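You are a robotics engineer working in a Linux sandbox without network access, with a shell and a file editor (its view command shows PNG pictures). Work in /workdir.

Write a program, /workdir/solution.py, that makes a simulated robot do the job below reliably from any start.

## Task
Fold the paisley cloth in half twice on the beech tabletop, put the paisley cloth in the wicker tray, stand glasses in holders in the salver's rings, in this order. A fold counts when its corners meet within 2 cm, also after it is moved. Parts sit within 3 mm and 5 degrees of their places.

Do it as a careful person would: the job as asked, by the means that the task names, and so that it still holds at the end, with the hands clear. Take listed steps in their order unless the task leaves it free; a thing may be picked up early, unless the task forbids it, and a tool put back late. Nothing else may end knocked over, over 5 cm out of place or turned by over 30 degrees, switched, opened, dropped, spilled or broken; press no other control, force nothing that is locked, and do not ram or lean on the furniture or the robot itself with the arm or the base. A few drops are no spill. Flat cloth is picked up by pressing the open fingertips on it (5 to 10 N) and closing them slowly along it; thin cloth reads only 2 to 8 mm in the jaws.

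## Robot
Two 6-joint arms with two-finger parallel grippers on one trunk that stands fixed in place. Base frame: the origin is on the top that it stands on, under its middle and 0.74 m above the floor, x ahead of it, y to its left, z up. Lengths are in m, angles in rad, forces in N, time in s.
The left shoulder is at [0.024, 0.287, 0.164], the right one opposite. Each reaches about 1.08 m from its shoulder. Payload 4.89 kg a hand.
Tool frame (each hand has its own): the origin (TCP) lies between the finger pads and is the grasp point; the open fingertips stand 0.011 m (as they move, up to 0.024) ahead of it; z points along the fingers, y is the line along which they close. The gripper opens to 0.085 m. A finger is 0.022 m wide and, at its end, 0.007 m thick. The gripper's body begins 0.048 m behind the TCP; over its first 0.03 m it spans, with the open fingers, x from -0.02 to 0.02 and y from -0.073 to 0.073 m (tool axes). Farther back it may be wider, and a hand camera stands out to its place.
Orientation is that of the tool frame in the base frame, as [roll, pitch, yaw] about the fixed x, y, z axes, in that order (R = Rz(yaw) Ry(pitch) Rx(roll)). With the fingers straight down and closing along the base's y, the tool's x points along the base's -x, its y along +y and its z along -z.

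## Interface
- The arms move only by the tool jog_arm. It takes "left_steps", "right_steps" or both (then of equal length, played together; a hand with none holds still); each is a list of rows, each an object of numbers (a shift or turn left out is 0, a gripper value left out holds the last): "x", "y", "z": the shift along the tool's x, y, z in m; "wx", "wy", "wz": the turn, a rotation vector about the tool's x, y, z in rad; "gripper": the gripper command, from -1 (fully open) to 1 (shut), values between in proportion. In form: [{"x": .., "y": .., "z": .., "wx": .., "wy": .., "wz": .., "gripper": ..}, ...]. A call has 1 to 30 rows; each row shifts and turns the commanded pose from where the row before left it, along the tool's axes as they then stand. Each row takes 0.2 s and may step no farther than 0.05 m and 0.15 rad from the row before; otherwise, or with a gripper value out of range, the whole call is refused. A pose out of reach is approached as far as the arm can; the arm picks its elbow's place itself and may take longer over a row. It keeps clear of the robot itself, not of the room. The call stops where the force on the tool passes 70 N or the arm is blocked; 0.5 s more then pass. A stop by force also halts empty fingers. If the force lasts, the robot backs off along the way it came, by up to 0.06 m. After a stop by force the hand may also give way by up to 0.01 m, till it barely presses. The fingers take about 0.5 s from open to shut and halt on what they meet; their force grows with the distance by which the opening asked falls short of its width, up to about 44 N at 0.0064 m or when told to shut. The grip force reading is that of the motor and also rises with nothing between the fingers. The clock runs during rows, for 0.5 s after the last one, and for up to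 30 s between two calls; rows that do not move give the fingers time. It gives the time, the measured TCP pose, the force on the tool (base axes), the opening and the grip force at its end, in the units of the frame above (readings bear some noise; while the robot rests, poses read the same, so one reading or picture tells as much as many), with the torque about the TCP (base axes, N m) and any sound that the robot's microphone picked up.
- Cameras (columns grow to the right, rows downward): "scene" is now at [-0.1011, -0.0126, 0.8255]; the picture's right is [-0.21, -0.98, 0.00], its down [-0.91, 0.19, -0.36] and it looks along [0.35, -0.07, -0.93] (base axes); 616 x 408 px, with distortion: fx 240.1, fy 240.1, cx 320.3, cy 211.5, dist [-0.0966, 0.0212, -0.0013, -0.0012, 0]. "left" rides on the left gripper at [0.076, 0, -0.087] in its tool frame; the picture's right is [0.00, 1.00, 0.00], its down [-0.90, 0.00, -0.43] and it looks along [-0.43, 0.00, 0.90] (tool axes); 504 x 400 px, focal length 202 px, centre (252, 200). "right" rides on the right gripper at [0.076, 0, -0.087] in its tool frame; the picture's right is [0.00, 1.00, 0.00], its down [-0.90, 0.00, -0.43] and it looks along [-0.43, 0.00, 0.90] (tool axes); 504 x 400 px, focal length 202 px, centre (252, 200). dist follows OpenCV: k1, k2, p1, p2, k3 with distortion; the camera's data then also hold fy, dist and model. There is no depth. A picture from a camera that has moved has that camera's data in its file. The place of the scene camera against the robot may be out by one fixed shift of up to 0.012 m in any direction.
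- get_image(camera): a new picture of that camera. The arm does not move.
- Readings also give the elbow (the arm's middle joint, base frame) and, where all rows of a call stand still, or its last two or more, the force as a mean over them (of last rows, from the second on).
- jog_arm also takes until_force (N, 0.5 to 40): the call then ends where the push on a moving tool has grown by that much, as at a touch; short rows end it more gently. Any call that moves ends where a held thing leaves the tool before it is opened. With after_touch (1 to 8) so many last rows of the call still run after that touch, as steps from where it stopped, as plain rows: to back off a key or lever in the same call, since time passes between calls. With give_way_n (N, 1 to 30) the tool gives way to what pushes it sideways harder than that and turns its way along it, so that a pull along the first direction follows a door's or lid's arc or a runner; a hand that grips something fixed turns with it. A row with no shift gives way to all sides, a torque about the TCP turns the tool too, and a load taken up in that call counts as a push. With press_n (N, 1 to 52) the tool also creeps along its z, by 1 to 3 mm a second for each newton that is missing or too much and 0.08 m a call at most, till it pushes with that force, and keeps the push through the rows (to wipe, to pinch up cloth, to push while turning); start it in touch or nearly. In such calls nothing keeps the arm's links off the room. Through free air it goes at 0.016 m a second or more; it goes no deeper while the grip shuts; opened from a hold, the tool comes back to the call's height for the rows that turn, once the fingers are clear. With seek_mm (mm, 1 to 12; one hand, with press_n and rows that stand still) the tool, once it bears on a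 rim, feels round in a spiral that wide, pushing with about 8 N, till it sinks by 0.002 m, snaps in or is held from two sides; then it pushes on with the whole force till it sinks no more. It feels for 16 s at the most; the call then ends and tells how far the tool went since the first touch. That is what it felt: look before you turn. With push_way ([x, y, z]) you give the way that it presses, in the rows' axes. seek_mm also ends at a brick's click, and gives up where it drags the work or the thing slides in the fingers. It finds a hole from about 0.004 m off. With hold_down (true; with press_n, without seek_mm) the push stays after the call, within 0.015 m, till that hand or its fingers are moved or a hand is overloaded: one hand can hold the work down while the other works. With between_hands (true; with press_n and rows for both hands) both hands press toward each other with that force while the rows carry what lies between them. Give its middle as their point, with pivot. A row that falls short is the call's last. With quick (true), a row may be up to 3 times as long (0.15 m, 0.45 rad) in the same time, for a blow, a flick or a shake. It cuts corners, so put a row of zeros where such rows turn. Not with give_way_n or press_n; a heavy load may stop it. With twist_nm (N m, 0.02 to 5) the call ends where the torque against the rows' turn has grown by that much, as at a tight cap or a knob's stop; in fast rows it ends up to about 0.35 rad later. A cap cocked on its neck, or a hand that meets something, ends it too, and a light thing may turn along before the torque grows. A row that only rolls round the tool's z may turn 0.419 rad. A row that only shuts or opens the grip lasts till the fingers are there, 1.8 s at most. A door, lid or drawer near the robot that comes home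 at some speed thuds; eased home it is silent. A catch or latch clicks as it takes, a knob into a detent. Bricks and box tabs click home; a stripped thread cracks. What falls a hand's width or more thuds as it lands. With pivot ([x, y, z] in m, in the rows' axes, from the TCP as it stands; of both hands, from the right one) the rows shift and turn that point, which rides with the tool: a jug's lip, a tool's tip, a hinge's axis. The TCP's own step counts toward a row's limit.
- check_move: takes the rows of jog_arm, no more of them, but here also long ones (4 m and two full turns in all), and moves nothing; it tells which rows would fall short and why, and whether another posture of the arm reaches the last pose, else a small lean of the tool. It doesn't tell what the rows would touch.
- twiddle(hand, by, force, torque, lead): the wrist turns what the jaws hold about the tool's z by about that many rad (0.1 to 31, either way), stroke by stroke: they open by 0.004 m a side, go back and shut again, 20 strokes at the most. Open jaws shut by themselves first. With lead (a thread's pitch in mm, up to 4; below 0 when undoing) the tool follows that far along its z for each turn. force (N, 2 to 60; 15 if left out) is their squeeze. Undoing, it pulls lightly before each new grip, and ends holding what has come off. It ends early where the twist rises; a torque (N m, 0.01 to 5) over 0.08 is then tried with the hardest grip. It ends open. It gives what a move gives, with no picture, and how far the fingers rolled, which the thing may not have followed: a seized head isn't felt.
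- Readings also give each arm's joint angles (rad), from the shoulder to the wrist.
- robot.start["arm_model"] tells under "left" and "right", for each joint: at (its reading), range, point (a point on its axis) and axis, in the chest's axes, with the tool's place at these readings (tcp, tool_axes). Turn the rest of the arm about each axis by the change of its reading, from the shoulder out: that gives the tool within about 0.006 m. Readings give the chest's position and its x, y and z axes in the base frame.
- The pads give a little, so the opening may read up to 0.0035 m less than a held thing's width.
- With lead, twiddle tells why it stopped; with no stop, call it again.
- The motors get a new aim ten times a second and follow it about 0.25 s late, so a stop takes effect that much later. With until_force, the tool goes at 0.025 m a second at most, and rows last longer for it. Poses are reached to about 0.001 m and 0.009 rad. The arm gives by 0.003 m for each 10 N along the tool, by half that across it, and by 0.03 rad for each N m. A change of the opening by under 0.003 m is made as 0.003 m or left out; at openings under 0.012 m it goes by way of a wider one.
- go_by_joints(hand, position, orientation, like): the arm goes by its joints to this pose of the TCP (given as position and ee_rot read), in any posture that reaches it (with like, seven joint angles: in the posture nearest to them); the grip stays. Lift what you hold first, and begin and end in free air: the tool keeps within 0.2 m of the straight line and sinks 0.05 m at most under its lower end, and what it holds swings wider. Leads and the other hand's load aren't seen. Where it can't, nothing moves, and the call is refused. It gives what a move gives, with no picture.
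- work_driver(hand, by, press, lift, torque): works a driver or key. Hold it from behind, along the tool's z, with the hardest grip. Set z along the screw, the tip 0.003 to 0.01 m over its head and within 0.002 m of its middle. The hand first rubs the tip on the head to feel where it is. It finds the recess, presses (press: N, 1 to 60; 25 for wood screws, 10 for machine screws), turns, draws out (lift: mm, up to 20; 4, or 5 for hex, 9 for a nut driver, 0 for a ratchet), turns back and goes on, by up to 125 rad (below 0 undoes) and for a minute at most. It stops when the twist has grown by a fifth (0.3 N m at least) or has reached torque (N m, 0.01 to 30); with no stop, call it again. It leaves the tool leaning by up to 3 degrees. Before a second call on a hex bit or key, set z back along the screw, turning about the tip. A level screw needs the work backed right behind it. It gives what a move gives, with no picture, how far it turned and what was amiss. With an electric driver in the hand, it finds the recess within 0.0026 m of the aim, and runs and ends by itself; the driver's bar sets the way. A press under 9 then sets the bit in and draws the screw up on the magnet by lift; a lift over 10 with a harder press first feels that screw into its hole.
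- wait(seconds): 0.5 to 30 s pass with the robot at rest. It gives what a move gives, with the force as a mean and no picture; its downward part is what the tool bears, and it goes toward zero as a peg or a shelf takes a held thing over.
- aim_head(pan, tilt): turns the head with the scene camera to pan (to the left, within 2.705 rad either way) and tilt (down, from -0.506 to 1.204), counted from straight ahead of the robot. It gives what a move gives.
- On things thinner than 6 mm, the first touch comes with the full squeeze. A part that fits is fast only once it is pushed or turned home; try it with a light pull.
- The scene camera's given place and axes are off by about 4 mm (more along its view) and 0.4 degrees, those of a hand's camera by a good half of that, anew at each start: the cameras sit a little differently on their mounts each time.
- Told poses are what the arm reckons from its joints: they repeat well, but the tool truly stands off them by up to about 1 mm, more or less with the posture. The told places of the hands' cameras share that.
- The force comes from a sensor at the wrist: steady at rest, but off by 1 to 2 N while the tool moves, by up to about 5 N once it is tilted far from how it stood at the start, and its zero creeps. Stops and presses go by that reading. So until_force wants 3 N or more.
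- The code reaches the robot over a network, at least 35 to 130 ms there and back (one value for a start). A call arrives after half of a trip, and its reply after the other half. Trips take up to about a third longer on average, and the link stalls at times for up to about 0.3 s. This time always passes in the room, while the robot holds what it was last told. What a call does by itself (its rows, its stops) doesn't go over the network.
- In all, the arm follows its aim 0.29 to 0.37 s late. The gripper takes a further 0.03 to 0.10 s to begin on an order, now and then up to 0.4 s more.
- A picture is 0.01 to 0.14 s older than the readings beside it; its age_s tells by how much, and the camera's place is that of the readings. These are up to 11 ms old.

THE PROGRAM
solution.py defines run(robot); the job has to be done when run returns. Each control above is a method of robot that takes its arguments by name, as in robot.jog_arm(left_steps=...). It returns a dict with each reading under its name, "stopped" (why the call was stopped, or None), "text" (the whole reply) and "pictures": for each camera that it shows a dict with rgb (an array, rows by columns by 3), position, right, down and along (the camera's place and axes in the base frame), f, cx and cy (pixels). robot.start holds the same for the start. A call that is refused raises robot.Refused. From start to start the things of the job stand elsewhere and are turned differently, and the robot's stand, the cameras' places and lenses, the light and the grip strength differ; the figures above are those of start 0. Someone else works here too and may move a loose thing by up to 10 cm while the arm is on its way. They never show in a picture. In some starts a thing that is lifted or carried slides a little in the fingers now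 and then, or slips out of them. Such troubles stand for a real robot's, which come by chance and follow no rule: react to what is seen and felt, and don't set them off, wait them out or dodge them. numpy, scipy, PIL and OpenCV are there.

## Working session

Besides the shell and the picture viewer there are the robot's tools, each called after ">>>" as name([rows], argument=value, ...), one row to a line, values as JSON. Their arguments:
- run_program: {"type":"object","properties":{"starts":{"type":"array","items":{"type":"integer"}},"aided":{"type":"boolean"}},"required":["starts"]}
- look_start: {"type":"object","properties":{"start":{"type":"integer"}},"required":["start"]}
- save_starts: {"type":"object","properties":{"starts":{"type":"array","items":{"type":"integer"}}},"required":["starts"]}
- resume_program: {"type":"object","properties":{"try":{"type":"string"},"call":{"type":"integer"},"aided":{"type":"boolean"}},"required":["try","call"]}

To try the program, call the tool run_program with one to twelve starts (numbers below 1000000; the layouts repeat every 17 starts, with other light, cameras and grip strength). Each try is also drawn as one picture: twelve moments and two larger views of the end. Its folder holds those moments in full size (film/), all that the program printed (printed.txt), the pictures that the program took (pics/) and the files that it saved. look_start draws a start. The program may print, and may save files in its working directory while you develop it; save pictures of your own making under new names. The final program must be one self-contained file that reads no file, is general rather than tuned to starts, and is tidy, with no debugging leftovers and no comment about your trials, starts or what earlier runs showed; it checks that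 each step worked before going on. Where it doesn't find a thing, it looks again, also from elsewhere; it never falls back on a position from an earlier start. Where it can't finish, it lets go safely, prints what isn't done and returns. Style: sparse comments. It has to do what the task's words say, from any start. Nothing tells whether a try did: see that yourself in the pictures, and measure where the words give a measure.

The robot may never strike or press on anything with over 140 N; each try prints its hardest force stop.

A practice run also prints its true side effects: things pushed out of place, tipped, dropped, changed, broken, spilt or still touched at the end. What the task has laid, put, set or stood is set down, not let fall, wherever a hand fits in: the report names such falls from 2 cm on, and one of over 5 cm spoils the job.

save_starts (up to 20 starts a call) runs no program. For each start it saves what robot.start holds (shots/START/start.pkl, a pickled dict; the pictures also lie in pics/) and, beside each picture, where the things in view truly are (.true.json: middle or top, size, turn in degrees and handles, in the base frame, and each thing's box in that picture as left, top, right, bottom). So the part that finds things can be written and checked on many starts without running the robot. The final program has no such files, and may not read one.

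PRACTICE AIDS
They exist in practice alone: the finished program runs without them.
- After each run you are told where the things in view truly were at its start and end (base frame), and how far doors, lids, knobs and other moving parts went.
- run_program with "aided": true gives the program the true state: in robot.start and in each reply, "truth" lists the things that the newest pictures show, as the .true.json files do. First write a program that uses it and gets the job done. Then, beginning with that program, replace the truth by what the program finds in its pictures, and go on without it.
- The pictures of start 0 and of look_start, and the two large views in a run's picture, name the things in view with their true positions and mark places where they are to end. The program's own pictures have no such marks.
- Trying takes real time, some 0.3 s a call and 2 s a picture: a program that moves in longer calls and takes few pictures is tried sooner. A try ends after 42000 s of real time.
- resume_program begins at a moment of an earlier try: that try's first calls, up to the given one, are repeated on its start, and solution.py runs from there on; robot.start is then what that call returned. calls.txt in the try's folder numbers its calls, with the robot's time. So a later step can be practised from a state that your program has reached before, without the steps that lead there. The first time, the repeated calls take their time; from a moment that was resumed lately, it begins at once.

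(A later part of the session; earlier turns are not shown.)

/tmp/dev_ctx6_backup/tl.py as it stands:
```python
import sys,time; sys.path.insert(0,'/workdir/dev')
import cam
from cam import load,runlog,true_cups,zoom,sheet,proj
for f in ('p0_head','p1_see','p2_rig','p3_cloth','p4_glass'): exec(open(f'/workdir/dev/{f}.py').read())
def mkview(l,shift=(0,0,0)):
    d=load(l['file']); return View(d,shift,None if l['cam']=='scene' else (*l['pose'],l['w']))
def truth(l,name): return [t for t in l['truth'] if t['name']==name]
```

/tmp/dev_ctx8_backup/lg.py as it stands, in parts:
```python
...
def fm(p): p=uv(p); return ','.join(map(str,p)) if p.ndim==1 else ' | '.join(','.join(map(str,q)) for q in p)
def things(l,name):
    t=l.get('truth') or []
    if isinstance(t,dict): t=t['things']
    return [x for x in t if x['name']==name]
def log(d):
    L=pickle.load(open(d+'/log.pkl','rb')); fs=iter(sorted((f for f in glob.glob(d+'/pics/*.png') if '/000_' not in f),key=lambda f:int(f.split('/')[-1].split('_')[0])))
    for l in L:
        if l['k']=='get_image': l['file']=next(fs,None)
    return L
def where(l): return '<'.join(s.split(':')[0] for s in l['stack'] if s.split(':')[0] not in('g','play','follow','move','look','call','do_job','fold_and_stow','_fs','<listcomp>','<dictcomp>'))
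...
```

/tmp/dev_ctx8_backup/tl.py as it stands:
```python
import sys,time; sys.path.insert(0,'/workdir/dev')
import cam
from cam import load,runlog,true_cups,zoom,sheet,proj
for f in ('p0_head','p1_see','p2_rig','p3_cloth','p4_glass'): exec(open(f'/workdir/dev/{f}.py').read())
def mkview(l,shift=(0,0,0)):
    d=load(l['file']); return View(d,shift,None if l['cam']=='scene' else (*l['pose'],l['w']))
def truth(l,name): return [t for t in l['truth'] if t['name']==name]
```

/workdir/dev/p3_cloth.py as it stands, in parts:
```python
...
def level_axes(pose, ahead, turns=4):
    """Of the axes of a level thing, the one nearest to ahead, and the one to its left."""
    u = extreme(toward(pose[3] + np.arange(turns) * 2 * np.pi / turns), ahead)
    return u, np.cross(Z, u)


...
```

>>> run_program(starts=[102,103,104,105,106,107,108,109,115,116,111,117], aided=true)

```text
start 102: the program ran to its end; ended at 333 s after 194 calls; force stops 0; side effects: none; picture: runs/023_start102/film.png
truly, at the start (base frame, m): paisley cloth middle [0.388, 0.091, 0.001], its own corners [[0.428, -0.165, 0.001], [0.637, 0.052, 0.001], [0.351, 0.336, 0.001], [0.142, 0.119, 0.001]], 100% lying open; beech tabletop top [0.177, 0.106, 0.0], turned -45.0 degrees; bread tray top [0.656, 0.267, 0.005], turned 47.0 degrees; tea salver middle [0.263, -0.265, 0.006], turned 44.0 degrees; silver glass holder middle [0.097, -0.203, 0.029], turned 45.0 degrees; ruby glass middle [0.032, -0.138, 0.047], turned 45.0 degrees; silver glass holder middle [0.15, -0.15, 0.029], turned 45.0 degrees; ruby glass middle [0.085, -0.085, 0.047], turned 45.0 degrees; silver glass holder middle [0.246, -0.069, 0.027], turned -135.0 degrees; ruby glass middle [0.138, -0.032, 0.047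], turned 45.0 degrees; wicker tray middle [0.656, 0.267, 0.018], turned 47.0 degrees
truly, at the end (base frame, m): paisley cloth middle [0.675, 0.256, 0.017], its own corners [[0.63, 0.362, 0.009], [0.634, 0.363, 0.018], [0.689, 0.354, 0.006], [0.657, 0.368, 0.012]], 26% lying open; beech tabletop top [0.177, 0.106, 0.0], turned -45.0 degrees; bread tray top [0.656, 0.267, 0.005], turned 47.0 degrees; tea salver middle [0.263, -0.265, 0.006], turned 44.0 degrees; silver glass holder middle [0.097, -0.203, 0.029], turned 45.0 degrees; ruby glass middle [0.032, -0.138, 0.047], turned 45.0 degrees; silver glass holder middle [0.15, -0.15, 0.029], turned 45.0 degrees; ruby glass middle [0.085, -0.085, 0.047], turned 45.0 degrees; silver glass holder middle [0.246, -0.069, 0.027], turned -135.0 degrees; ruby glass middle [0.138, -0.032, 0.047], turned 45.0 degrees; wicker tray middle [0.656, 0.267, 0.018], turned 47.0 degrees
0 stayed True calls 194 checks 65 t 332.8

start 103: the program ran to its end; ended at 340 s after 202 calls; force stops 0; side effects: none; picture: runs/023_start103/film.png
truly, at the start (base frame, m): paisley cloth middle [0.345, 0.059, 0.001], its own corners [[0.366, -0.199, 0.001], [0.59, 0.003, 0.001], [0.324, 0.305, 0.001], [0.1, 0.103, 0.001]], 100% lying open; beech tabletop top [0.141, 0.071, 0.0], turned -45.0 degrees; bread tray top [0.581, 0.25, 0.005], turned 45.0 degrees; tea salver middle [0.235, -0.285, 0.006], turned 44.0 degrees; silver glass holder middle [0.061, -0.232, 0.029], turned 42.0 degrees; ruby glass middle [-0.001, -0.164, 0.047], turned 42.0 degrees; silver glass holder middle [0.117, -0.181, 0.029], turned 42.0 degrees; ruby glass middle [0.054, -0.113, 0.047], turned 42.0 degrees; silver glass holder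 middle [0.172, -0.131, 0.029], turned 42.0 degrees; ruby glass middle [0.136, -0.037, 0.047], turned 133.0 degrees; wicker tray middle [0.581, 0.25, 0.018], turned 45.0 degrees
truly, at the end (base frame, m): paisley cloth middle [0.584, 0.243, 0.014], its own corners [[0.555, 0.366, 0.006], [0.554, 0.354, 0.009], [0.563, 0.327, 0.006], [0.573, 0.356, 0.006]], 25% lying open; beech tabletop top [0.141, 0.071, 0.0], turned -45.0 degrees; bread tray top [0.581, 0.25, 0.005], turned 45.0 degrees; tea salver middle [0.235, -0.285, 0.006], turned 44.0 degrees; silver glass holder middle [0.061, -0.232, 0.029], turned 42.0 degrees; ruby glass middle [-0.001, -0.164, 0.047], turned 42.0 degrees; silver glass holder middle [0.117, -0.181, 0.029], turned 42.0 degrees; ruby glass middle [0.054, -0.113, 0.047], turned 42.0 degrees; silver glass holder middle [0.172, -0.131, 0.029], turned 42.0 degrees; ruby glass middle [0.136, -0.037, 0.047], turned 133.0 degrees; wicker tray middle [0.581, 0.25, 0.018], turned 45.0 degrees
1 stayed True calls 202 checks 67 t 339.4

start 104: the program ran to its end; ended at 336 s after 200 calls; force stops 0; side effects: none; picture: runs/023_start104/film.png
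truly, at the start (base frame, m): paisley cloth middle [0.317, 0.037, 0.001], its own corners [[0.354, -0.219, 0.001], [0.565, -0.005, 0.001], [0.282, 0.282, 0.001], [0.07, 0.067, 0.001]], 100% lying open; beech tabletop top [0.141, 0.071, 0.0], turned -45.0 degrees; bread tray top [0.607, 0.226, 0.005], turned 53.0 degrees; tea salver middle [0.211, -0.3, 0.006], turned 44.0 degrees; silver glass holder middle [0.062, -0.239, 0.029], turned 45.0 degrees; ruby glass middle [-0.003, -0.173, 0.047], turned 45.0 degrees; silver glass holder middle [0.115, -0.186, 0.029], turned 45.0 degrees; ruby glass middle [0.05, -0.12, 0.047], turned 45.0 degrees; silver glass holder middle [0.168, -0.133, 0.029], turned 45.0 degrees; ruby glass middle [0.103, -0.067, 0.047], turned 45.0 degrees; wicker tray middle [0.607, 0.226, 0.018], turned 53.0 degrees
truly, at the end (base frame, m): paisley cloth middle [0.611, 0.213, 0.012], its own corners [[0.559, 0.314, 0.006], [0.561, 0.311, 0.012], [0.592, 0.321, 0.006], [0.599, 0.329, 0.013]], 28% lying open; beech tabletop top [0.141, 0.071, 0.0], turned -45.0 degrees; bread tray top [0.607, 0.226, 0.005], turned 53.0 degrees; tea salver middle [0.211, -0.3, 0.006], turned 44.0 degrees; silver glass holder middle [0.062, -0.239, 0.029], turned 45.0 degrees; ruby glass middle [-0.003, -0.173, 0.047], turned 45.0 degrees; silver glass holder middle [0.115, -0.186, 0.029], turned 45.0 degrees; ruby glass middle [0.05, -0.12, 0.047], turned 45.0 degrees; silver glass holder middle [0.168, -0.133, 0.029], turned 45.0 degrees; ruby glass middle [0.103, -0.067, 0.047], turned 45.0 degrees; wicker tray middle [0.607, 0.226, 0.018], turned 53.0 degrees
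2 stayed True calls 200 checks 66 t 335.5

start 105: the program ran to its end; ended at 310 s after 154 calls; force stops 0; side effects: none; picture: runs/023_start105/film.png
truly, at the start (base frame, m): paisley cloth middle [0.398, 0.133, 0.001], its own corners [[0.413, -0.125, 0.001], [0.642, 0.071, 0.001], [0.383, 0.38, 0.001], [0.154, 0.183, 0.001]], 100% lying open; beech tabletop top [0.212, 0.141, 0.0], turned -45.0 degrees; bread tray top [0.66, 0.312, 0.005], turned 33.0 degrees; tea salver middle [0.282, -0.232, 0.006], turned 46.0 degrees; silver glass holder middle [0.138, -0.156, 0.029], turned 42.0 degrees; ruby glass middle [0.076, -0.087, 0.047], turned 42.0 degrees; silver glass holder middle [0.194, -0.106, 0.029], turned 42.0 degrees; ruby glass middle [0.132, -0.037, 0.047], turned 42.0 degrees; silver glass holder middle [0.25, -0.056, 0.029], turned 42.0 degrees; ruby glass middle [0.188, 0.013, 0.047], turned 42.0 degrees; wicker tray middle [0.66, 0.312, 0.018], turned 33.0 degrees
truly, at the end (base frame, m): paisley cloth middle [0.535, 0.048, 0.005], its own corners [[0.48, -0.061, 0.002], [0.483, -0.057, 0.004], [0.48, -0.053, 0.001], [0.479, -0.049, 0.003]], 27% lying open; beech tabletop top [0.212, 0.141, 0.0], turned -45.0 degrees; bread tray top [0.66, 0.312, 0.005], turned 33.0 degrees; tea salver middle [0.282, -0.232, 0.006], turned 46.0 degrees; silver glass holder middle [0.138, -0.156, 0.029], turned 42.0 degrees; ruby glass middle [0.076, -0.087, 0.047], turned 42.0 degrees; silver glass holder middle [0.194, -0.106, 0.029], turned 42.0 degrees; ruby glass middle [0.132, -0.037, 0.047], turned 42.0 degrees; silver glass holder middle [0.25, -0.056, 0.029], turned 42.0 degrees; ruby glass middle [0.188, 0.013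, 0.047], turned 42.0 degrees
3 Stopped: the cloth could not be clamped at the table's edge. Not done: folding the cloth and laying it in the tray; standing the glasses in the rings.
calls 154 checks 32 t 310.3

start 106: the program ran to its end; ended at 347 s after 221 calls; force stops 0; side effects: none; picture: runs/023_start106/film.png
truly, at the start (base frame, m): paisley cloth middle [0.328, 0.078, 0.001], its own corners [[0.35, -0.18, 0.001], [0.574, 0.022, 0.001], [0.308, 0.324, 0.001], [0.084, 0.122, 0.001]], 100% lying open; beech tabletop top [0.141, 0.071, 0.0], turned -45.0 degrees; bread tray top [0.594, 0.212, 0.005], turned 43.0 degrees; tea salver middle [0.217, -0.307, 0.006], turned 43.0 degrees; silver glass holder middle [0.062, -0.239, 0.029], turned 45.0 degrees; ruby glass middle [-0.004, -0.173, 0.047], turned 45.0 degrees; silver glass holder middle [0.115, -0.186, 0.029], turned 45.0 degrees; ruby glass middle [0.049, -0.12, 0.047], turned 45.0 degrees; silver glass holder middle [0.168, -0.133, 0.029], turned 45.0 degrees; ruby glass middle [0.103, -0.067, 0.047], turned 45.0 degrees; wicker tray middle [0.594, 0.212, 0.018], turned 43.0 degrees
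truly, at the end (base frame, m): paisley cloth middle [0.605, 0.201, 0.011], its own corners [[0.581, 0.325, 0.006], [0.588, 0.318, 0.014], [0.622, 0.29, 0.006], [0.6, 0.296, 0.006]], 27% lying open; beech tabletop top [0.141, 0.071, 0.0], turned -45.0 degrees; bread tray top [0.594, 0.212, 0.005], turned 43.0 degrees; tea salver middle [0.217, -0.307, 0.006], turned 43.0 degrees; silver glass holder middle [0.062, -0.239, 0.029], turned 45.0 degrees; ruby glass middle [-0.004, -0.173, 0.047], turned 45.0 degrees; silver glass holder middle [0.115, -0.186, 0.029], turned 45.0 degrees; ruby glass middle [0.049, -0.12, 0.047], turned 45.0 degrees; silver glass holder middle [0.168, -0.133, 0.029], turned 45.0 degrees; ruby glass middle [0.103, -0.067, 0.047], turned 45.0 degrees; wicker tray middle [0.594, 0.212, 0.018], turned 43.0 degrees
4 stayed True calls 221 checks 84 t 347.2

start 107: the program ran to its end; ended at 348 s after 200 calls; force stops 0; side effects: none; picture: runs/023_start107/film.png
truly, at the start (base frame, m): paisley cloth middle [0.353, 0.098, 0.001], its own corners [[0.414, -0.153, 0.001], [0.604, 0.081, 0.001], [0.295, 0.339, 0.001], [0.105, 0.105, 0.001]], 100% lying open; beech tabletop top [0.177, 0.106, 0.0], turned -45.0 degrees; bread tray top [0.633, 0.243, 0.005], turned 44.0 degrees; tea salver middle [0.255, -0.26, 0.006], turned 42.0 degrees; silver glass holder middle [0.097, -0.203, 0.029], turned 45.0 degrees; ruby glass middle [0.032, -0.138, 0.047], turned 45.0 degrees; silver glass holder middle [0.15, -0.15, 0.029], turned 45.0 degrees; ruby glass middle [0.085, -0.085, 0.047], turned 45.0 degrees; silver glass holder middle [0.203, -0.097, 0.029], turned 45.0 degrees; ruby glass middle [0.138, -0.032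, 0.047], turned 45.0 degrees; wicker tray middle [0.633, 0.243, 0.018], turned 44.0 degrees
truly, at the end (base frame, m): paisley cloth middle [0.634, 0.223, 0.013], its own corners [[0.613, 0.344, 0.006], [0.62, 0.337, 0.014], [0.653, 0.323, 0.006], [0.628, 0.332, 0.006]], 27% lying open; beech tabletop top [0.177, 0.106, 0.0], turned -45.0 degrees; bread tray top [0.633, 0.243, 0.005], turned 44.0 degrees; tea salver middle [0.255, -0.26, 0.006], turned 42.0 degrees; silver glass holder middle [0.097, -0.203, 0.029], turned 45.0 degrees; ruby glass middle [0.032, -0.138, 0.047], turned 45.0 degrees; silver glass holder middle [0.15, -0.15, 0.029], turned 45.0 degrees; ruby glass middle [0.085, -0.085, 0.047], turned 45.0 degrees; silver glass holder middle [0.203, -0.097, 0.029], turned 45.0 degrees; ruby glass middle [0.138, -0.032, 0.047], turned 45.0 degrees; wicker tray middle [0.633, 0.243, 0.018], turned 44.0 degrees
5 stayed True calls 200 checks 67 t 348.1

start 108: the program ran to its end; ended at 318 s after 167 calls; force stops 0; side effects: none; picture: runs/023_start108/film.png
truly, at the start (base frame, m): paisley cloth middle [0.325, 0.076, 0.001], its own corners [[0.377, -0.178, 0.001], [0.575, 0.05, 0.001], [0.274, 0.318, 0.001], [0.077, 0.09, 0.001]], 100% lying open; beech tabletop top [0.141, 0.071, 0.0], turned -45.0 degrees; bread tray top [0.599, 0.249, 0.005], turned 44.0 degrees; tea salver middle [0.243, -0.269, 0.006], turned 49.0 degrees; silver glass holder middle [0.062, -0.239, 0.029], turned 45.0 degrees; ruby glass middle [-0.003, -0.173, 0.047], turned 45.0 degrees; silver glass holder middle [0.115, -0.186, 0.029], turned 45.0 degrees; ruby glass middle [0.05, -0.12, 0.047], turned 45.0 degrees; silver glass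 holder middle [0.168, -0.133, 0.029], turned 45.0 degrees; ruby glass middle [0.103, -0.067, 0.047], turned 45.0 degrees; wicker tray middle [0.599, 0.249, 0.018], turned 44.0 degrees
truly, at the end (base frame, m): paisley cloth middle [0.475, -0.018, 0.005], its own corners [[0.446, -0.136, 0.005], [0.45, -0.134, 0.011], [0.447, -0.131, 0.001], [0.448, -0.125, 0.003]], 27% lying open; beech tabletop top [0.141, 0.071, 0.0], turned -45.0 degrees; bread tray top [0.599, 0.249, 0.005], turned 44.0 degrees; tea salver middle [0.243, -0.269, 0.006], turned 49.0 degrees; silver glass holder middle [0.062, -0.239, 0.029], turned 45.0 degrees; ruby glass middle [-0.003, -0.173, 0.047], turned 45.0 degrees; silver glass holder middle [0.115, -0.186, 0.029], turned 45.0 degrees; ruby glass middle [0.05, -0.12, 0.047], turned 45.0 degrees; silver glass holder middle [0.168, -0.133, 0.029], turned 45.0 degrees; ruby glass middle [0.103, -0.067, 0.047], turned 45.0 degrees
6 Stopped: the cloth could not be clamped at the table's edge. Not done: folding the cloth and laying it in the tray; standing the glasses in the rings.
calls 167 checks 39 t 318.4

start 109: the program ran to its end; ended at 309 s after 207 calls; force stops 1, the hardest at 92 N; side effects: none; picture: runs/023_start109/film.png
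truly, at the start (base frame, m): paisley cloth middle [0.331, 0.088, 0.001], its own corners [[0.379, -0.167, 0.001], [0.581, 0.058, 0.001], [0.285, 0.331, 0.001], [0.083, 0.107, 0.001]], 100% lying open; beech tabletop top [0.141, 0.071, 0.0], turned -45.0 degrees; bread tray top [0.584, 0.254, 0.005], turned 35.0 degrees; tea salver middle [0.205, -0.276, 0.006], turned 45.0 degrees; silver glass holder middle [0.062, -0.239, 0.029], turned 45.0 degrees; ruby glass middle [-0.003, -0.173, 0.047], turned 45.0 degrees; silver glass holder middle [0.115, -0.186, 0.029], turned 45.0 degrees; ruby glass middle [0.05, -0.12, 0.047], turned 45.0 degrees; silver glass holder middle [0.168, -0.133, 0.029], turned 45.0 degrees; ruby glass middle [0.103, -0.067, 0.047], turned 45.0 degrees; wicker tray middle [0.584, 0.254, 0.018], turned 35.0 degrees
truly, at the end (base frame, m): paisley cloth middle [0.532, 0.352, 0.04], its own corners [[0.562, 0.381, 0.006], [0.557, 0.4, 0.006], [0.602, 0.372, 0.006], [0.583, 0.373, 0.009]], 16% lying open; beech tabletop top [0.141, 0.071, 0.0], turned -45.0 degrees; bread tray top [0.584, 0.254, 0.005], turned 35.0 degrees; silver glass holder middle [0.062, -0.239, 0.029], turned 45.0 degrees; ruby glass middle [-0.003, -0.173, 0.047], turned 45.0 degrees; silver glass holder middle [0.115, -0.186, 0.029], turned 45.0 degrees; ruby glass middle [0.05, -0.12, 0.047], turned 45.0 degrees; silver glass holder middle [0.168, -0.133, 0.029], turned 45.0 degrees; ruby glass middle [0.103, -0.067, 0.047], turned 45.0 degrees; wicker tray middle [0.584, 0.254, 0.018], turned 35.0 degrees
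7 stayed True a move was stopped: stopped in row 5 (left hand): the force on the tool passed its limit at 92 N (the readings are from after the stop) (hand on the other arm); the commanded pose is now the measured one
Stopped: an arm fell short of its goal. Not done: folding the cloth and laying it in the tray; standing the glasses in the rings.
calls 207 checks 93 t 309.3

start 115: the program ran to its end; ended at 318 s after 161 calls; force stops 0; side effects: none; picture: runs/023_start115/film.png
truly, at the start (base frame, m): paisley cloth middle [0.398, 0.139, 0.001], its own corners [[0.461, -0.112, 0.001], [0.65, 0.123, 0.001], [0.338, 0.379, 0.001], [0.15, 0.144, 0.001]], 100% lying open; beech tabletop top [0.212, 0.141, 0.0], turned -45.0 degrees; bread tray top [0.668, 0.293, 0.005], turned 46.0 degrees; tea salver middle [0.28, -0.238, 0.006], turned 46.0 degrees; silver glass holder middle [0.144, -0.15, 0.029], turned 44.0 degrees; ruby glass middle [0.08, -0.083, 0.047], turned 44.0 degrees; silver glass holder middle [0.198, -0.097, 0.029], turned 44.0 degrees; ruby glass middle [0.134, -0.031, 0.047], turned 44.0 degrees; silver glass holder middle [0.252, -0.045, 0.029], turned 44.0 degrees; ruby glass middle [0.188, 0.021, 0.047], turned 44.0 degrees; wicker tray middle [0.668, 0.293, 0.018], turned 46.0 degrees
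truly, at the end (base frame, m): paisley cloth middle [0.563, 0.079, 0.005], its own corners [[0.511, -0.032, 0.004], [0.513, -0.03, 0.006], [0.511, -0.026, 0.001], [0.517, -0.022, 0.003]], 28% lying open; beech tabletop top [0.212, 0.141, 0.0], turned -45.0 degrees; bread tray top [0.668, 0.293, 0.005], turned 46.0 degrees; tea salver middle [0.28, -0.238, 0.006], turned 46.0 degrees; silver glass holder middle [0.144, -0.15, 0.029], turned 44.0 degrees; ruby glass middle [0.08, -0.083, 0.047], turned 44.0 degrees; silver glass holder middle [0.198, -0.097, 0.029], turned 44.0 degrees; ruby glass middle [0.134, -0.031, 0.047], turned 44.0 degrees; silver glass holder middle [0.252, -0.045, 0.029], turned 44.0 degrees; ruby glass middle [0.188, 0.021, 0.047], turned 44.0 degrees; wicker tray middle [0.668, 0.293, 0.018], turned 46.0 degrees
8 Stopped: the cloth could not be clamped at the table's edge. Not done: folding the cloth and laying it in the tray; standing the glasses in the rings.
calls 161 checks 36 t 318.4

start 116: the program ran to its end; ended at 274 s after 145 calls; force stops 0; side effects: none; picture: runs/023_start116/film.png
truly, at the start (base frame, m): paisley cloth middle [0.411, 0.138, 0.001], its own corners [[0.419, -0.121, 0.001], [0.653, 0.069, 0.001], [0.403, 0.385, 0.001], [0.169, 0.195, 0.001]], 100% lying open; beech tabletop top [0.212, 0.141, 0.0], turned -45.0 degrees; bread tray top [0.696, 0.291, 0.005], turned 44.0 degrees; tea salver middle [0.291, -0.205, 0.006], turned 42.0 degrees; silver glass holder middle [0.133, -0.168, 0.029], turned 45.0 degrees; ruby glass middle [0.067, -0.103, 0.047], turned 45.0 degrees; silver glass holder middle [0.186, -0.115, 0.029], turned 45.0 degrees; ruby glass middle [0.12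, -0.049, 0.047], turned 45.0 degrees; silver glass holder middle [0.239, -0.062, 0.029], turned 45.0 degrees; ruby glass middle [0.173, 0.004, 0.047], turned 45.0 degrees; wicker tray middle [0.696, 0.291, 0.018], turned 44.0 degrees
truly, at the end (base frame, m): paisley cloth middle [0.546, 0.062, 0.005], its own corners [[0.494, -0.048, 0.003], [0.498, -0.045, 0.008], [0.497, -0.042, 0.001], [0.497, -0.037, 0.003]], 27% lying open; beech tabletop top [0.212, 0.141, 0.0], turned -45.0 degrees; bread tray top [0.696, 0.291, 0.005], turned 44.0 degrees; tea salver middle [0.291, -0.205, 0.006], turned 42.0 degrees; silver glass holder middle [0.133, -0.168, 0.029], turned 45.0 degrees; ruby glass middle [0.067, -0.103, 0.047], turned 45.0 degrees; silver glass holder middle [0.186, -0.115, 0.029], turned 45.0 degrees; ruby glass middle [0.12, -0.049, 0.047], turned 45.0 degrees; silver glass holder middle [0.239, -0.062, 0.029], turned 45.0 degrees; ruby glass middle [0.173, 0.004, 0.047], turned 45.0 degrees
9 Stopped: the cloth could not be clamped at the table's edge. Not done: folding the cloth and laying it in the tray; standing the glasses in the rings.
calls 145 checks 30 t 273.5

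start 111: the program ran to its end; ended at 363 s after 217 calls; force stops 0; side effects: none; picture: runs/023_start111/film.png
truly, at the start (base frame, m): paisley cloth middle [0.314, 0.062, 0.001], its own corners [[0.333, -0.196, 0.006], [0.559, 0.003, 0.001], [0.297, 0.309, 0.001], [0.07, 0.109, 0.001]], 100% lying open; beech tabletop top [0.141, 0.071, 0.0], turned -45.0 degrees; bread tray top [0.599, 0.223, 0.005], turned 40.0 degrees; tea salver middle [0.239, -0.259, 0.006], turned 44.0 degrees; silver glass holder middle [0.061, -0.236, 0.029], turned 44.0 degrees; ruby glass middle [-0.004, -0.17, 0.047], turned 44.0 degrees; silver glass holder middle [0.114, -0.184, 0.029], turned 44.0 degrees; ruby glass middle [0.05, -0.118, 0.047], turned 44.0 degrees; silver glass holder middle [0.168, -0.132, 0.029], turned 44.0 degrees; ruby glass middle [0.104, -0.065, 0.047], turned 44.0 degrees; wicker tray middle [0.599, 0.223, 0.018], turned 40.0 degrees
truly, at the end (base frame, m): paisley cloth middle [0.597, 0.205, 0.012], its own corners [[0.576, 0.322, 0.006], [0.581, 0.32, 0.009], [0.605, 0.323, 0.006], [0.599, 0.319, 0.008]], 27% lying open; beech tabletop top [0.141, 0.071, 0.0], turned -45.0 degrees; bread tray top [0.599, 0.223, 0.005], turned 40.0 degrees; tea salver middle [0.239, -0.259, 0.006], turned 44.0 degrees; silver glass holder middle [0.061, -0.236, 0.029], turned 44.0 degrees; ruby glass middle [-0.004, -0.17, 0.047], turned 44.0 degrees; silver glass holder middle [0.114, -0.184, 0.029], turned 44.0 degrees; ruby glass middle [0.05, -0.118, 0.047], turned 44.0 degrees; silver glass holder middle [0.168, -0.132, 0.029], turned 44.0 degrees; ruby glass middle [0.104, -0.065, 0.047], turned 44.0 degrees; wicker tray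 middle [0.599, 0.223, 0.018], turned 40.0 degrees
10 stayed True calls 217 checks 76 t 362.5

start 117: the program ran to its end; ended at 350 s after 214 calls; force stops 0; side effects: none; picture: runs/023_start117/film.png
truly, at the start (base frame, m): paisley cloth middle [0.405, 0.097, 0.001], its own corners [[0.428, -0.161, 0.001], [0.651, 0.042, 0.001], [0.384, 0.343, 0.001], [0.161, 0.141, 0.001]], 100% lying open; beech tabletop top [0.212, 0.141, 0.0], turned -45.0 degrees; bread tray top [0.676, 0.307, 0.005], turned 46.0 degrees; tea salver middle [0.288, -0.235, 0.006], turned 42.0 degrees; silver glass holder middle [0.133, -0.168, 0.029], turned 45.0 degrees; ruby glass middle [0.067, -0.103, 0.047], turned 45.0 degrees; silver glass holder middle [0.186, -0.115, 0.029], turned 45.0 degrees; ruby glass middle [0.12, -0.049, 0.047], turned 45.0 degrees; silver glass holder middle [0.239, -0.062, 0.029], turned 45.0 degrees; ruby glass middle [0.173, 0.004, 0.047], turned 45.0 degrees; wicker tray middle [0.676, 0.307, 0.018], turned 46.0 degrees
truly, at the end (base frame, m): paisley cloth middle [0.686, 0.295, 0.011], its own corners [[0.647, 0.407, 0.007], [0.642, 0.399, 0.009], [0.665, 0.386, 0.006], [0.689, 0.414, 0.006]], 28% lying open; beech tabletop top [0.212, 0.141, 0.0], turned -45.0 degrees; bread tray top [0.676, 0.307, 0.005], turned 46.0 degrees; tea salver middle [0.288, -0.235, 0.006], turned 42.0 degrees; silver glass holder middle [0.133, -0.168, 0.029], turned 45.0 degrees; ruby glass middle [0.067, -0.103, 0.047], turned 45.0 degrees; silver glass holder middle [0.186, -0.115, 0.029], turned 45.0 degrees; ruby glass middle [0.12, -0.049, 0.047], turned 45.0 degrees; silver glass holder middle [0.239, -0.062, 0.029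], turned 45.0 degrees; ruby glass middle [0.173, 0.004, 0.047], turned 45.0 degrees; wicker tray middle [0.676, 0.307, 0.018], turned 46.0 degrees
11 stayed False calls 214 checks 76 t 350.0
```

```bash
cd /workdir/dev
cat > a12.py <<'E'
from lg import *
from tl import *
for d in sorted(glob.glob(f'runs/{sys.argv[1]}*')):
    L=log(d); S=[]; last=None; f2=cl=None
    for l in L:
        if 'n' in l and things(l,'paisley cloth'):
            w=where(l); last=np.array(things(l,'paisley cloth')[0]['own_corners'])
            if w.startswith('look_down<see_cloth<second_fold'): f2=last
            if 'clamp<clamp_overhang<clamp_packet' in w: cl=last; wd=l['right_grip_width']
        if l['k']=='trial':
            a,b=level_axes(l['tray'],U); C=(last-last.mean(0))@np.c_[a,b]*1000
            S.append(f"   v{l['v']} j{l['j']} worst {max(np.linalg.norm(p-q) for p in last for q in last)*1000:.0f}  "+' | '.join('%d,%d'%tuple(c) for c in C))
    W=lambda c: 'none' if c is None else '%.0f  %s'%(max(np.linalg.norm(p-q) for p in c for q in c)*1000,fm(c-c.mean(0)))
    print(d[5:],'fold2',W(f2),' clamped',W(cl),cl is not None and round(wd*1000,1)); print('\n'.join(S))
E
python3 a12.py 023; python3 a2.py runs/023_start108 112 170 | cut -c1-170
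```

```text
023_start102 fold2 15  -2,2,-1 | -5,0,6 | 7,2,-3 | 0,-5,-1  clamped 17  -2,2,-1 | -5,-2,6 | 8,3,-3 | 0,-4,-1 3.7
   v0 j0 worst 32  -8,6 | -10,3 | 17,-9 | 0,0
   v1 j1 worst 39  -12,5 | -16,3 | 20,-5 | 7,-3
   v2 j2 worst 37  -11,7 | -14,4 | 19,-7 | 6,-3
   v3 j3 worst 59  -20,11 | -22,7 | 31,-16 | 11,-3
   v4 j4 worst 61  -15,17 | -12,13 | 20,-31 | 7,0
   v4 j6 worst 60  -15,16 | -11,14 | 19,-32 | 7,0
023_start103 fold2 10  2,4,1 | -1,2,3 | 2,0,-2 | -3,-5,0  clamped 10  2,4,1 | -1,1,3 | 2,1,-2 | -2,-5,0 10.4
   v1 j0 worst 28  6,10 | -3,5 | -14,-9 | 11,-6
   v2 j1 worst 45  13,13 | -3,8 | -18,-18 | 8,-3
   v3 j2 worst 37  9,13 | -9,8 | -15,-13 | 14,-8
   v4 j3 worst 44  9,13 | -5,13 | -18,-19 | 14,-7
   v0 j4 worst 39  5,14 | -3,7 | -15,-17 | 12,-4
   v0 j6 worst 40  6,15 | -2,7 | -15,-18 | 12,-4
023_start104 fold2 12  1,3,1 | -4,1,6 | 1,1,-5 | 1,-5,-3  clamped 11  0,3,2 | -3,1,6 | 2,1,-4 | 2,-5,-2 12.0
   v2 j0 worst 34  -10,10 | -12,6 | 15,-10 | 6,-5
   v3 j1 worst 45  -10,15 | -9,14 | 0,-27 | 20,-2
   v4 j2 worst 53  -11,21 | -9,17 | -2,-30 | 23,-8
   v0 j3 worst 47  -14,15 | -11,14 | 4,-27 | 22,-1
   v1 j4 worst 43  -15,12 | -15,8 | 10,-9 | 20,-10
   v1 j6 worst 43  -15,12 | -16,8 | 10,-10 | 20,-10
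023_start105 fold2 12  1,6,0 | -2,3,2 | 0,-2,-2 | 1,-6,0  clamped 12  -5,-4,0 | 0,-3,2 | 1,2,-2 | 3,5,0 49.9

023_start106 fold2 10  2,4,0 | -1,2,4 | 2,-2,-3 | -4,-5,-1  clamped 11  2,4,0 | 0,1,5 | 2,-1,-3 | -4,-5,-1 3.2
   v4 j0 worst 48  1,20 | -1,19 | 9,-25 | -8,-14
   v0 j1 worst 58  4,24 | 0,16 | 8,-32 | -12,-8
   v1 j2 worst 31  2,14 | -1,8 | 9,-8 | -10,-13
   v2 j3 worst 24  1,12 | -2,3 | 6,-7 | -6,-9
   v3 j4 worst 54  0,24 | 0,13 | 5,-29 | -5,-9
   v3 j6 worst 54  0,24 | 0,14 | 5,-29 | -6,-9
023_start107 fold2 8  2,2,0 | -2,0,3 | 2,0,-3 | -2,-2,-1  clamped 8  3,2,0 | -2,0,3 | 2,0,-3 | -3,-3,-1 4.0
   v0 j0 worst 41  1,17 | -2,12 | 11,-22 | -9,-7
   v1 j1 worst 24  -3,5 | -9,0 | 13,-6 | 0,0
   v2 j2 worst 20  -3,7 | -4,0 | 12,-5 | -4,-1
   v3 j3 worst 26  -6,9 | -6,0 | 13,-6 | 0,-1
   v4 j4 worst 44  -4,17 | -4,7 | 10,-24 | -1,-1
   v4 j6 worst 45  -4,17 | -4,7 | 10,-24 | -1,-1
023_start108 fold2 13  3,4,1 | -1,4,6 | 1,-1,-4 | -2,-7,-2  clamped 12  -4,-2,0 | 0,-3,6 | 0,1,-4 | 5,4,-2 50.4

023_start109 fold2 13  -1,5,-2 | -2,3,6 | 1,-1,-4 | 2,-7,-1  clamped 12  0,5,-1 | -4,2,4 | 1,0,-3 | 2,-7,-1 3.5

023_start111 fold2 11  1,1,-1 | -1,1,6 | 3,1,-4 | -3,-3,-2  clamped 11  1,2,-1 | -2,0,6 | 3,2,-4 | -2,-3,-2 4.5
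   v0 j0 worst 31  -7,7 | -10,5 | 14,-10 | 3,-3
   v1 j1 worst 24  -7,6 | -8,3 | 12,-5 | 3,-3
   v2 j2 worst 27  -4,6 | -7,5 | 13,-9 | 0,-2
   v3 j3 worst 44  -14,11 | -14,7 | 20,-14 | 7,-5
   v4 j4 worst 29  -10,9 | -7,5 | 12,-7 | 5,-7
   v4 j6 worst 29  -10,9 | -7,5 | 12,-7 | 5,-7
023_start115 fold2 12  3,4,1 | -1,2,3 | 2,-2,-2 | -5,-5,0  clamped 12  -5,-2,1 | -2,-2,3 | 0,2,-2 | 7,1,0 50.4

023_start116 fold2 12  3,4,-1 | -2,4,4 | 0,-2,-3 | -2,-6,-1  clamped 11  -5,-2,-1 | 0,-2,4 | 1,0,-3 | 5,4,-1 49.6

023_start117 fold2 12  1,4,0 | -5,2,5 | 3,-1,-3 | 1,-5,-1  clamped 12  1,4,0 | -6,2,4 | 3,-1,-3 | 2,-5,-1 6.5
   v1 j0 worst 34  -2,11 | -8,8 | -10,-11 | 21,-8
   v2 j1 worst 35  0,12 | -8,10 | -11,-14 | 20,-8
   v3 j2 worst 35  2,9 | -8,9 | -13,-12 | 20,-6
   v4 j3 worst 36  -3,11 | -10,10 | -7,-14 | 21,-6
   v0 j4 worst 50  -5,13 | -15,12 | -8,-14 | 28,-11
   v0 j6 worst 49  -5,13 | -14,11 | -8,-13 | 28,-11
112 206.7 look_down<see_cloth 375,-64,6 | 371,-64,11 | 373,-69,1 | 370,-74,3 w 85.3 85.3 375,-72,142  
113 206.7 look_down<see_cloth  w 85.3 85.3 375,-72,142 137_right.png 
   out 375,-65,0
   top 371,-64,0
114 210.6 travel<press  w 85.3 50.4 300,-165,85  
115 211.8 press<drag  w 85.3 50.4 300,-166,35  
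116 214.8 bear<press 375,-64,6 | 371,-63,11 | 373,-69,1 | 371,-74,3 w 85.3 50.0 300,-166,24  
   press {'right': np.float64(0.0036000000000000025)}
117 221.1 drag<clamp_packet 207,-462,5 | 210,-462,11 | 209,-458,1 | 212,-453,3 w 85.3 50.0 281,-360,24  
118 222.2 lift<drag 207,-462,6 | 210,-462,11 | 209,-458,1 | 212,-453,3 w 85.3 50.0 280,-361,92  
120 226.3 look_down<see_cloth  w 85.3 85.3 362,-461,144  
121 226.3 look_down<see_cloth  w 85.3 85.3 362,-461,144 147_right.png 
   out 358,-462,0
   skew -0.4204059200064828
   clamp_place [ 0.588 -0.082  0.   ]
123 230.2 travel<press  w 85.3 60.5 283,-376,84  
124 231.4 press<drag  w 85.3 60.5 283,-378,33  
125 234.5 bear<press 207,-462,6 | 211,-461,11 | 210,-457,1 | 213,-452,3 w 85.3 58.0 284,-378,23  
   press {'right': np.float64(0.003599999999999999)}
126 236.3 drag<clamp_overhang 220,-411,6 | 223,-412,11 | 224,-408,1 | 229,-404,3 w 85.3 57.6 324,-365,23  
127 237.3 lift<drag 219,-412,5 | 223,-413,11 | 223,-409,1 | 228,-405,3 w 85.3 60.1 324,-365,89  stopped in row 2 (right hand): the held thing left
128 238.3 lift<drag  w 85.3 60.1 324,-365,92  
130 241.9 look_down<see_cloth  w 85.3 85.3 365,-474,143  
131 241.9 look_down<see_cloth  w 85.3 85.3 365,-474,143 158_right.png 
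   out 373,-470,0
   skew -0.40535668360159366
   clamp_place [ 0.599 -0.071  0.   ]
133 246.1 clamp<clamp_overhang  w 85.3 69.8 278,-459,6  
134 251.4 clamp<clamp_overhang  w 85.3 0.0 276,-473,11  
135 252.9 clamp<clamp_overhang  w 85.3 50.4 275,-549,11  
137 256.8 look_down<see_cloth  w 85.3 85.3 380,-470,142  
138 256.8 look_down<see_cloth  w 85.3 85.3 380,-470,142 166_right.png 
   out 372,-470,0
   skew -0.40234333723722854
   clamp_place [ 0.598 -0.072  0.   ]
140 260.9 clamp<clamp_overhang  w 85.3 70.6 277,-459,6  
141 266.1 clamp<clamp_overhang  w 85.3 0.0 275,-473,11  
142 267.7 clamp<clamp_overhang  w 85.3 50.0 275,-549,11  
144 271.5 look_down<see_cloth  w 85.3 85.3 378,-470,143  
145 271.5 look_down<see_cloth  w 85.3 85.3 378,-470,143 174_right.png 
   out 372,-470,0
   skew -0.40153172389760033
   clamp_place [ 0.598 -0.072  0.   ]
147 275.7 clamp<clamp_overhang  w 85.3 70.6 276,-460,7  
148 281.0 clamp<clamp_overhang  w 85.3 0.0 275,-473,11  
149 282.6 clamp<clamp_overhang  w 85.3 50.0 275,-549,11  
151 286.4 look_down<see_cloth  w 85.3 85.3 378,-470,143  
152 286.4 look_down<see_cloth  w 85.3 85.3 378,-470,143 182_right.png 
   out 372,-470,0
   skew -0.406000403236017
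   clamp_place [ 0.598 -0.072  0.   ]
154 290.6 clamp<clamp_overhang  w 85.3 69.8 277,-460,6  
155 295.9 clamp<clamp_overhang  w 85.3 0.0 275,-473,11  
156 297.5 clamp<clamp_overhang  w 85.3 50.4 275,-549,11  
158 301.3 look_down<see_cloth  w 85.3 85.3 379,-471,142  
159 301.3 look_down<see_cloth  w 85.3 85.3 379,-471,142 190_right.png 
   out 372,-470,0
   skew -0.3988826000350496
   clamp_place [ 0.598 -0.072  0.   ]
161 305.5 clamp<clamp_overhang  w 85.3 70.6 276,-460,6  
162 311.3 clamp<clamp_overhang  w 85.3 0.0 275,-473,11  
163 312.9 clamp<clamp_overhang  w 85.3 50.4 274,-548,11  
   TROUBLE clamp_overhang the cloth could not be clamped at the table's edge
   TROUBLE clamp_packet the cloth could not be clamped at the table's edge
164 314.2 grip<let_go  w 85.3 50.4 274,-548,11  
165 315.2 let_go  w 85.3 50.4 274,-548,11  
166 316.7 grip<let_go  w 85.3 66.2 274,-548,11  
167 318.4 let_go  w 85.3 66.2 274,-549,150  
```

```bash
cd /workdir/dev; python3 a12.py 022 | grep -v "v3 \|v4 " | cut -c1-175; python3 a10.py 021 | tail -12 | cut -c1-200; python3 a10.py 020 | tail -6 | cut -c1-200
```

```text
022_start102 fold2 67  -26,17,-4 | -31,11,0 | 32,-12,-4 | 25,-16,7  clamped 66  19,-24,-5 | 26,-19,1 | -27,21,-4 | -18,22,8 1.5
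   v0 j0 worst 252  133,-63 | 48,90 | -117,-43 | -64,16
   v1 j1 worst 235  115,-69 | 58,94 | -116,-44 | -57,18
   v2 j2 worst 235  116,-69 | 58,95 | -116,-44 | -58,17
   v5 j5 worst 226  102,-66 | 62,94 | -111,-44 | -53,17
   v5 j6 worst 225  106,-63 | 60,92 | -112,-45 | -54,16
022_start103 fold2 24  3,11,-1 | -2,7,1 | -2,-6,-1 | 1,-12,1  clamped 22  -4,-10,-4 | 1,-7,5 | 3,5,-1 | 1,11,0 3.6
   v1 j0 worst 56  -6,-14 | -1,-8 | 7,-12 | 0,36
   v2 j1 worst 89  -6,-20 | -1,-12 | 15,-26 | -7,59
   v5 j4 worst 105  -8,-27 | -3,-20 | 9,-27 | 2,75
   v0 j5 worst 103  -10,-19 | -4,-12 | 24,-31 | -10,64
   v0 j6 worst 103  -7,-28 | -4,-16 | 23,-26 | -11,70
022_start104 fold2 17  2,7,0 | -1,7,4 | 2,-5,-2 | -3,-8,0  clamped 18  -3,-7,2 | 1,-5,9 | -2,4,-7 | 4,8,-3 4.4
   v2 j0 worst 20  -2,-1 | 0,2 | 0,-4 | 2,4
   v5 j3 worst 21  -3,-1 | 0,2 | 0,-4 | 2,3
   v0 j4 worst 21  -4,-1 | 0,2 | 0,-5 | 3,4
   v1 j5 worst 21  -3,-1 | 0,1 | 0,-4 | 2,3
   v1 j6 worst 10  -3,-4 | -1,1 | 1,0 | 3,2
022_start105 fold2 23  1,10,-1 | -2,7,7 | -2,-4,-4 | 4,-13,-3  clamped 23  -2,-9,-2 | 2,-6,9 | 3,3,-4 | -2,12,-4 4.0
   v5 j2 worst 22  -4,-4 | 0,0 | 5,-4 | -1,9
   v0 j3 worst 22  -3,-4 | 0,3 | 7,-8 | -4,9
   v1 j4 worst 26  -4,-4 | 0,0 | 4,-5 | -1,11
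   v2 j5 worst 27  -3,-5 | 0,-1 | 4,-5 | -1,12
   v2 j6 worst 24  -2,-8 | 0,-1 | 4,-4 | 0,14
022_start106 fold2 19  5,7,-1 | 1,6,2 | 2,-6,-1 | -7,-8,1  clamped 20  -6,-5,3 | -1,-5,7 | -1,3,-6 | 8,7,-4 4.1
   v5 j1 worst 19  -6,-1 | -2,0 | 0,0 | 8,1
   v0 j2 worst 21  -6,-2 | -2,0 | 0,2 | 8,0
   v1 j3 worst 20  -6,-2 | -2,0 | 0,2 | 7,0
   v2 j4 worst 22  -7,0 | -2,2 | 3,-7 | 7,4
022_start107 fold2 19  1,9,0 | -1,6,2 | 2,-5,-2 | -1,-10,0  clamped 18  -1,-8,0 | 1,-5,7 | -2,4,-5 | 2,9,-3 4.4
   v5 j0 worst 21  -2,-1 | 0,0 | 1,-3 | 1,4
   v0 j1 worst 23  -3,-1 | -1,4 | 5,-9 | 0,5
   v1 j2 worst 25  -5,1 | -3,4 | 8,-10 | 0,4
   v2 j3 worst 24  -4,0 | -1,3 | 4,-8 | 0,4
022_start108 fold2 17  3,7,-2 | -2,7,3 | -2,-5,-2 | 1,-9,0  clamped 23  -3,-7,-3 | 2,-4,14 | 2,3,-8 | -1,8,-3 4.3
   v0 j0 worst 37  -4,-4 | 0,11 | 7,-10 | -3,2
   v1 j1 worst 29  -4,-1 | 2,6 | 2,-3 | 0,-1
   v2 j2 worst 31  -5,-2 | 0,8 | 3,-5 | 0,0
   v5 j5 worst 29  -4,-3 | 2,6 | 2,-1 | 0,-2
   v5 j6 worst 12  -4,-5 | 0,0 | 4,2 | 0,2
022_start109 fold2 22  1,10,-1 | -2,7,1 | 0,-5,-1 | 0,-12,1  clamped 20  -1,-9,-3 | 0,-5,6 | 0,4,-2 | 0,11,0 4.0
   v1 j0 worst 23  -1,-7 | 1,2 | 0,0 | 0,4
   v2 j1 worst 26  0,-4 | 1,2 | 0,-1 | 0,4
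   v5 j4 worst 25  -3,-3 | 2,0 | 0,-2 | 0,5
   v0 j5 worst 28  -3,-4 | 0,1 | 3,-5 | 0,9
   v0 j6 worst 18  -3,-2 | 0,-2 | 4,-5 | -2,10
022_start111 fold2 16  3,7,0 | -2,6,3 | 3,-5,-2 | -4,-7,0  clamped 18  -3,-6,2 | 1,-3,9 | -2,3,-8 | 5,6,-4 4.5
   v5 j1 worst 46  3,-2 | -8,12 | 1,-14 | 2,5
   v0 j2 worst 39  -11,0 | -1,10 | 3,-13 | 8,3
   v1 j3 worst 42  -12,3 | 0,9 | 3,-14 | 8,1
   v2 j4 worst 38  -10,1 | 1,8 | 1,-12 | 7,2
022_start115 fold2 20  2,10,-1 | -1,7,2 | 1,-7,-1 | -2,-10,1  clamped 19  -3,-8,-1 | 1,-7,5 | -1,5,-5 | 3,10,-1 4.0
   v2 j0 worst 30  -9,1 | -4,2 | 13,-13 | 0,9
   v5 j3 worst 28  -5,-2 | 0,0 | 2,-2 | 2,4
   v0 j4 worst 56  -16,-2 | -11,3 | 34,-13 | -7,12
   v1 j5 worst 21  -6,-2 | 0,0 | 3,-2 | 3,4
   v1 j6 worst 12  -6,-4 | 0,0 | 3,0 | 3,2
022_start116 fold2 18  1,8,-1 | -1,6,1 | 1,-6,-1 | -2,-9,1  clamped 18  -2,-8,0 | 0,-5,5 | -1,4,-5 | 3,9,-2 4.4
   v5 j2 worst 28  -5,0 | -2,1 | 3,-5 | 4,3
   v0 j3 worst 25  -3,-6 | -4,2 | 6,-6 | 1,9
   v1 j4 worst 21  -5,-1 | -3,2 | 2,-5 | 6,3
   v2 j5 worst 30  -8,3 | -5,4 | 8,-15 | 5,7
   v2 j6 worst 28  -7,3 | -4,2 | 8,-16 | 3,10
022_start117 fold2 18  1,8,-1 | -2,6,1 | 2,-5,-1 | -1,-9,1  clamped 18  -1,-8,2 | 2,-4,7 | -2,4,-6 | 2,9,-2 4.0
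   v5 j0 worst 20  -3,-1 | 0,0 | 0,-2 | 3,3
   v0 j1 worst 28  -6,-3 | -1,0 | 3,-12 | 4,15
   v1 j2 worst 18  -4,0 | -1,1 | 0,-1 | 4,0
   v2 j3 worst 28  -5,5 | -3,5 | 5,-12 | 3,1
    worst pair [23, 14, 13, 17, 20, 22, 23, 21, 16, 23, 20]
3 clamped 11
    c0-c1 mean [ 1.6 -8.6 -5.5] sd [1.6 2.3 2.9] 1,-11 -1,-6 3,-6 2,-9 4,-4 0,-10 1,-11 3,-10 1,-9 0,-11 4,-8
    c3-c2 mean [-1.1  8.6  2.4] sd [3.4 1.1 1.5] 3,8 -1,8 1,9 -4,8 3,8 1,8 -6,10 -6,11 3,7 -2,9 -4,9
    c1-c2 mean [-6.2  0.2  9.5] sd [2.8 2.8 2.5] -2,-2 -5,2 -12,5 -7,1 -7,-6 -5,-1 -3,0 -6,-1 -7,4 -4,0 -10,0
    worst pair [22, 13, 16, 16, 22, 19, 21, 22, 16, 21, 18]
4 laid 11
    c0-c1 mean [  2.8 -14.5  -4.3] sd [0.9 2.1 2. ] 2,-16 2,-13 3,-11 2,-15 3,-10 3,-16 3,-17 4,-15 4,-15 1,-16 4,-16
    c3-c2 mean [-5.2 12.4  1.7] sd [4.1 4.4 0.7] -1,10 -6,14 1,11 -6,13 -3,14 -3,7 -11,16 -10,12 0,6 -10,23 -8,10
    c1-c2 mean [-10.1  13.2   5.5] sd [2.5 4.1 1.6] -5,9 -9,18 -12,16 -10,16 -11,9 -8,5 -9,15 -9,10 -11,15 -12,18 -15,14
    worst pair [17, 21, 20, 19, 17, 18, 20, 18, 19, 25, 21]
['021_start102', '021_start103', '021_start104', '021_start105', '021_start106', '021_start107', '021_start108', '021_start109', '021_start110', '021_start112', '021_start115']
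4 laid 8
    c0-c1 mean [-8.8 -6.9 -3.4] sd [9.  8.1 2. ] -10,-2 -7,-1 14,-27 -13,-7 -11,-5 -16,0 -12,-5 -15,-8
    c3-c2 mean [-6.4  2.8  2.1] sd [19.5  9.5  2. ] -53,20 0,-11 -9,14 -2,0 -2,2 21,-7 -3,3 -3,1
    c1-c2 mean [-0.4 11.4  6.1] sd [23.1 10.7  2.7] -51,24 3,-2 -18,29 9,16 5,10 33,-4 5,9 11,9
    worst pair [65, 13, 34, 19, 12, 34, 13, 18]
['020_start1', '020_start13', '020_start14', '020_start15', '020_start16', '020_start3', '020_start5', '020_start6', '020_start7', '020_start9']
```

```bash
cd /workdir/dev; python3 a2.py runs/023_start109 125 175 left | cut -c1-200 | grep -v "^  " | head -20;  python3 a2.py runs/023_start117 120 175 left "wicker tray" | cut -c1-200 | head -14
```

```text
125 174.2 bear<first_fold 390,-366,4 | 426,-373,1 | 412,30,1 | 372,23,10 w 2.4 2.9 370,9,33  
126 175.8 bear<first_fold 390,-366,3 | 426,-373,1 | 412,30,1 | 373,21,8 w 2.4 2.9 370,8,31  
127 177.4 bear<first_fold 390,-366,3 | 426,-373,1 | 412,30,1 | 373,20,8 w 2.4 2.9 372,7,30  
128 179.0 bear<first_fold 390,-366,3 | 426,-373,1 | 413,30,1 | 376,17,6 w 2.4 2.9 374,4,29  
129 179.0 far_corners<first_fold  w 2.4 2.9 374,4,29 149_left.png 
130 179.0 far_corners<first_fold  w 2.4 2.9 374,4,29 150_right.png 
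131 181.7 unroll<first_fold 426,-368,12 | 427,-372,1 | 417,25,1 | 404,17,20 w 48.4 48.4 400,3,28  
132 183.8 lift<unroll 428,-368,10 | 427,-372,1 | 417,25,1 | 408,18,20 w 48.4 48.4 396,8,93  
134 186.8 look_down<see_cloth  w 85.1 48.4 382,-47,142  
135 186.8 look_down<see_cloth  w 85.1 48.4 382,-47,142 156_left.png 
137 189.1 look_down<see_cloth  w 85.1 85.1 382,-47,142  
138 189.1 look_down<see_cloth  w 85.1 85.1 382,-47,142 159_right.png 
140 192.0 travel<press  w 70.4 70.4 342,-69,80  
141 193.2 press<drag  w 70.4 70.4 343,-69,30  
142 195.6 bear<press  w 70.8 70.8 343,-69,18  
143 198.1 drag<second_fold 379,-468,6 | 378,-470,-3 | 376,-72,1 | 367,-80,19 w 70.8 70.8 301,-166,18  
144 199.3 lift<drag 379,-468,5 | 377,-470,-3 | 376,-72,1 | 367,-80,19 w 70.4 70.4 301,-166,86  
145 207.2 travel<park  w 70.4 70.4 514,578,282  
146 209.9 travel<park  w 85.1 70.4 369,614,300  
148 214.0 look_down<see_cloth  w 85.1 85.1 369,614,300  
120 232.5 lift<drag 695,-261,18/46/0 w 85.3 60.5 371,613,300  
122 236.5 look_down<see_cloth  w 85.3 85.3 371,613,300  
123 236.5 look_down<see_cloth  w 85.3 85.3 371,613,300 149_right.png 
   out 419,-475,0
   skew -0.026456080876512866
   clamp_place [ 0.636 -0.044  0.   ]
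125 240.5 travel<press  w 85.3 60.5 371,613,300  
126 241.6 press<drag  w 85.3 60.5 371,613,300  
127 243.9 bear<press  w 85.3 60.8 371,613,300  
   press {'right': np.float64(0.0034999999999999996)}
128 245.3 drag<clamp_overhang  w 85.3 60.5 371,613,300  
129 246.4 lift<drag  w 85.3 60.5 371,613,300  
131 250.4 look_down<see_cloth  w 85.3 85.3 371,613,300  
132 250.4 look_down<see_cloth  w 85.3 85.3 371,613,300 159_right.png Traceback (most recent call last):
  File "/workdir/dev/a2.py", line 10, in <module>
    elif l['name'] in('top_corner','outer_corner'): print('  ',l['name'][:3],fm(l['out']))
         ~^^^^^^^^
KeyError: 'name'
```

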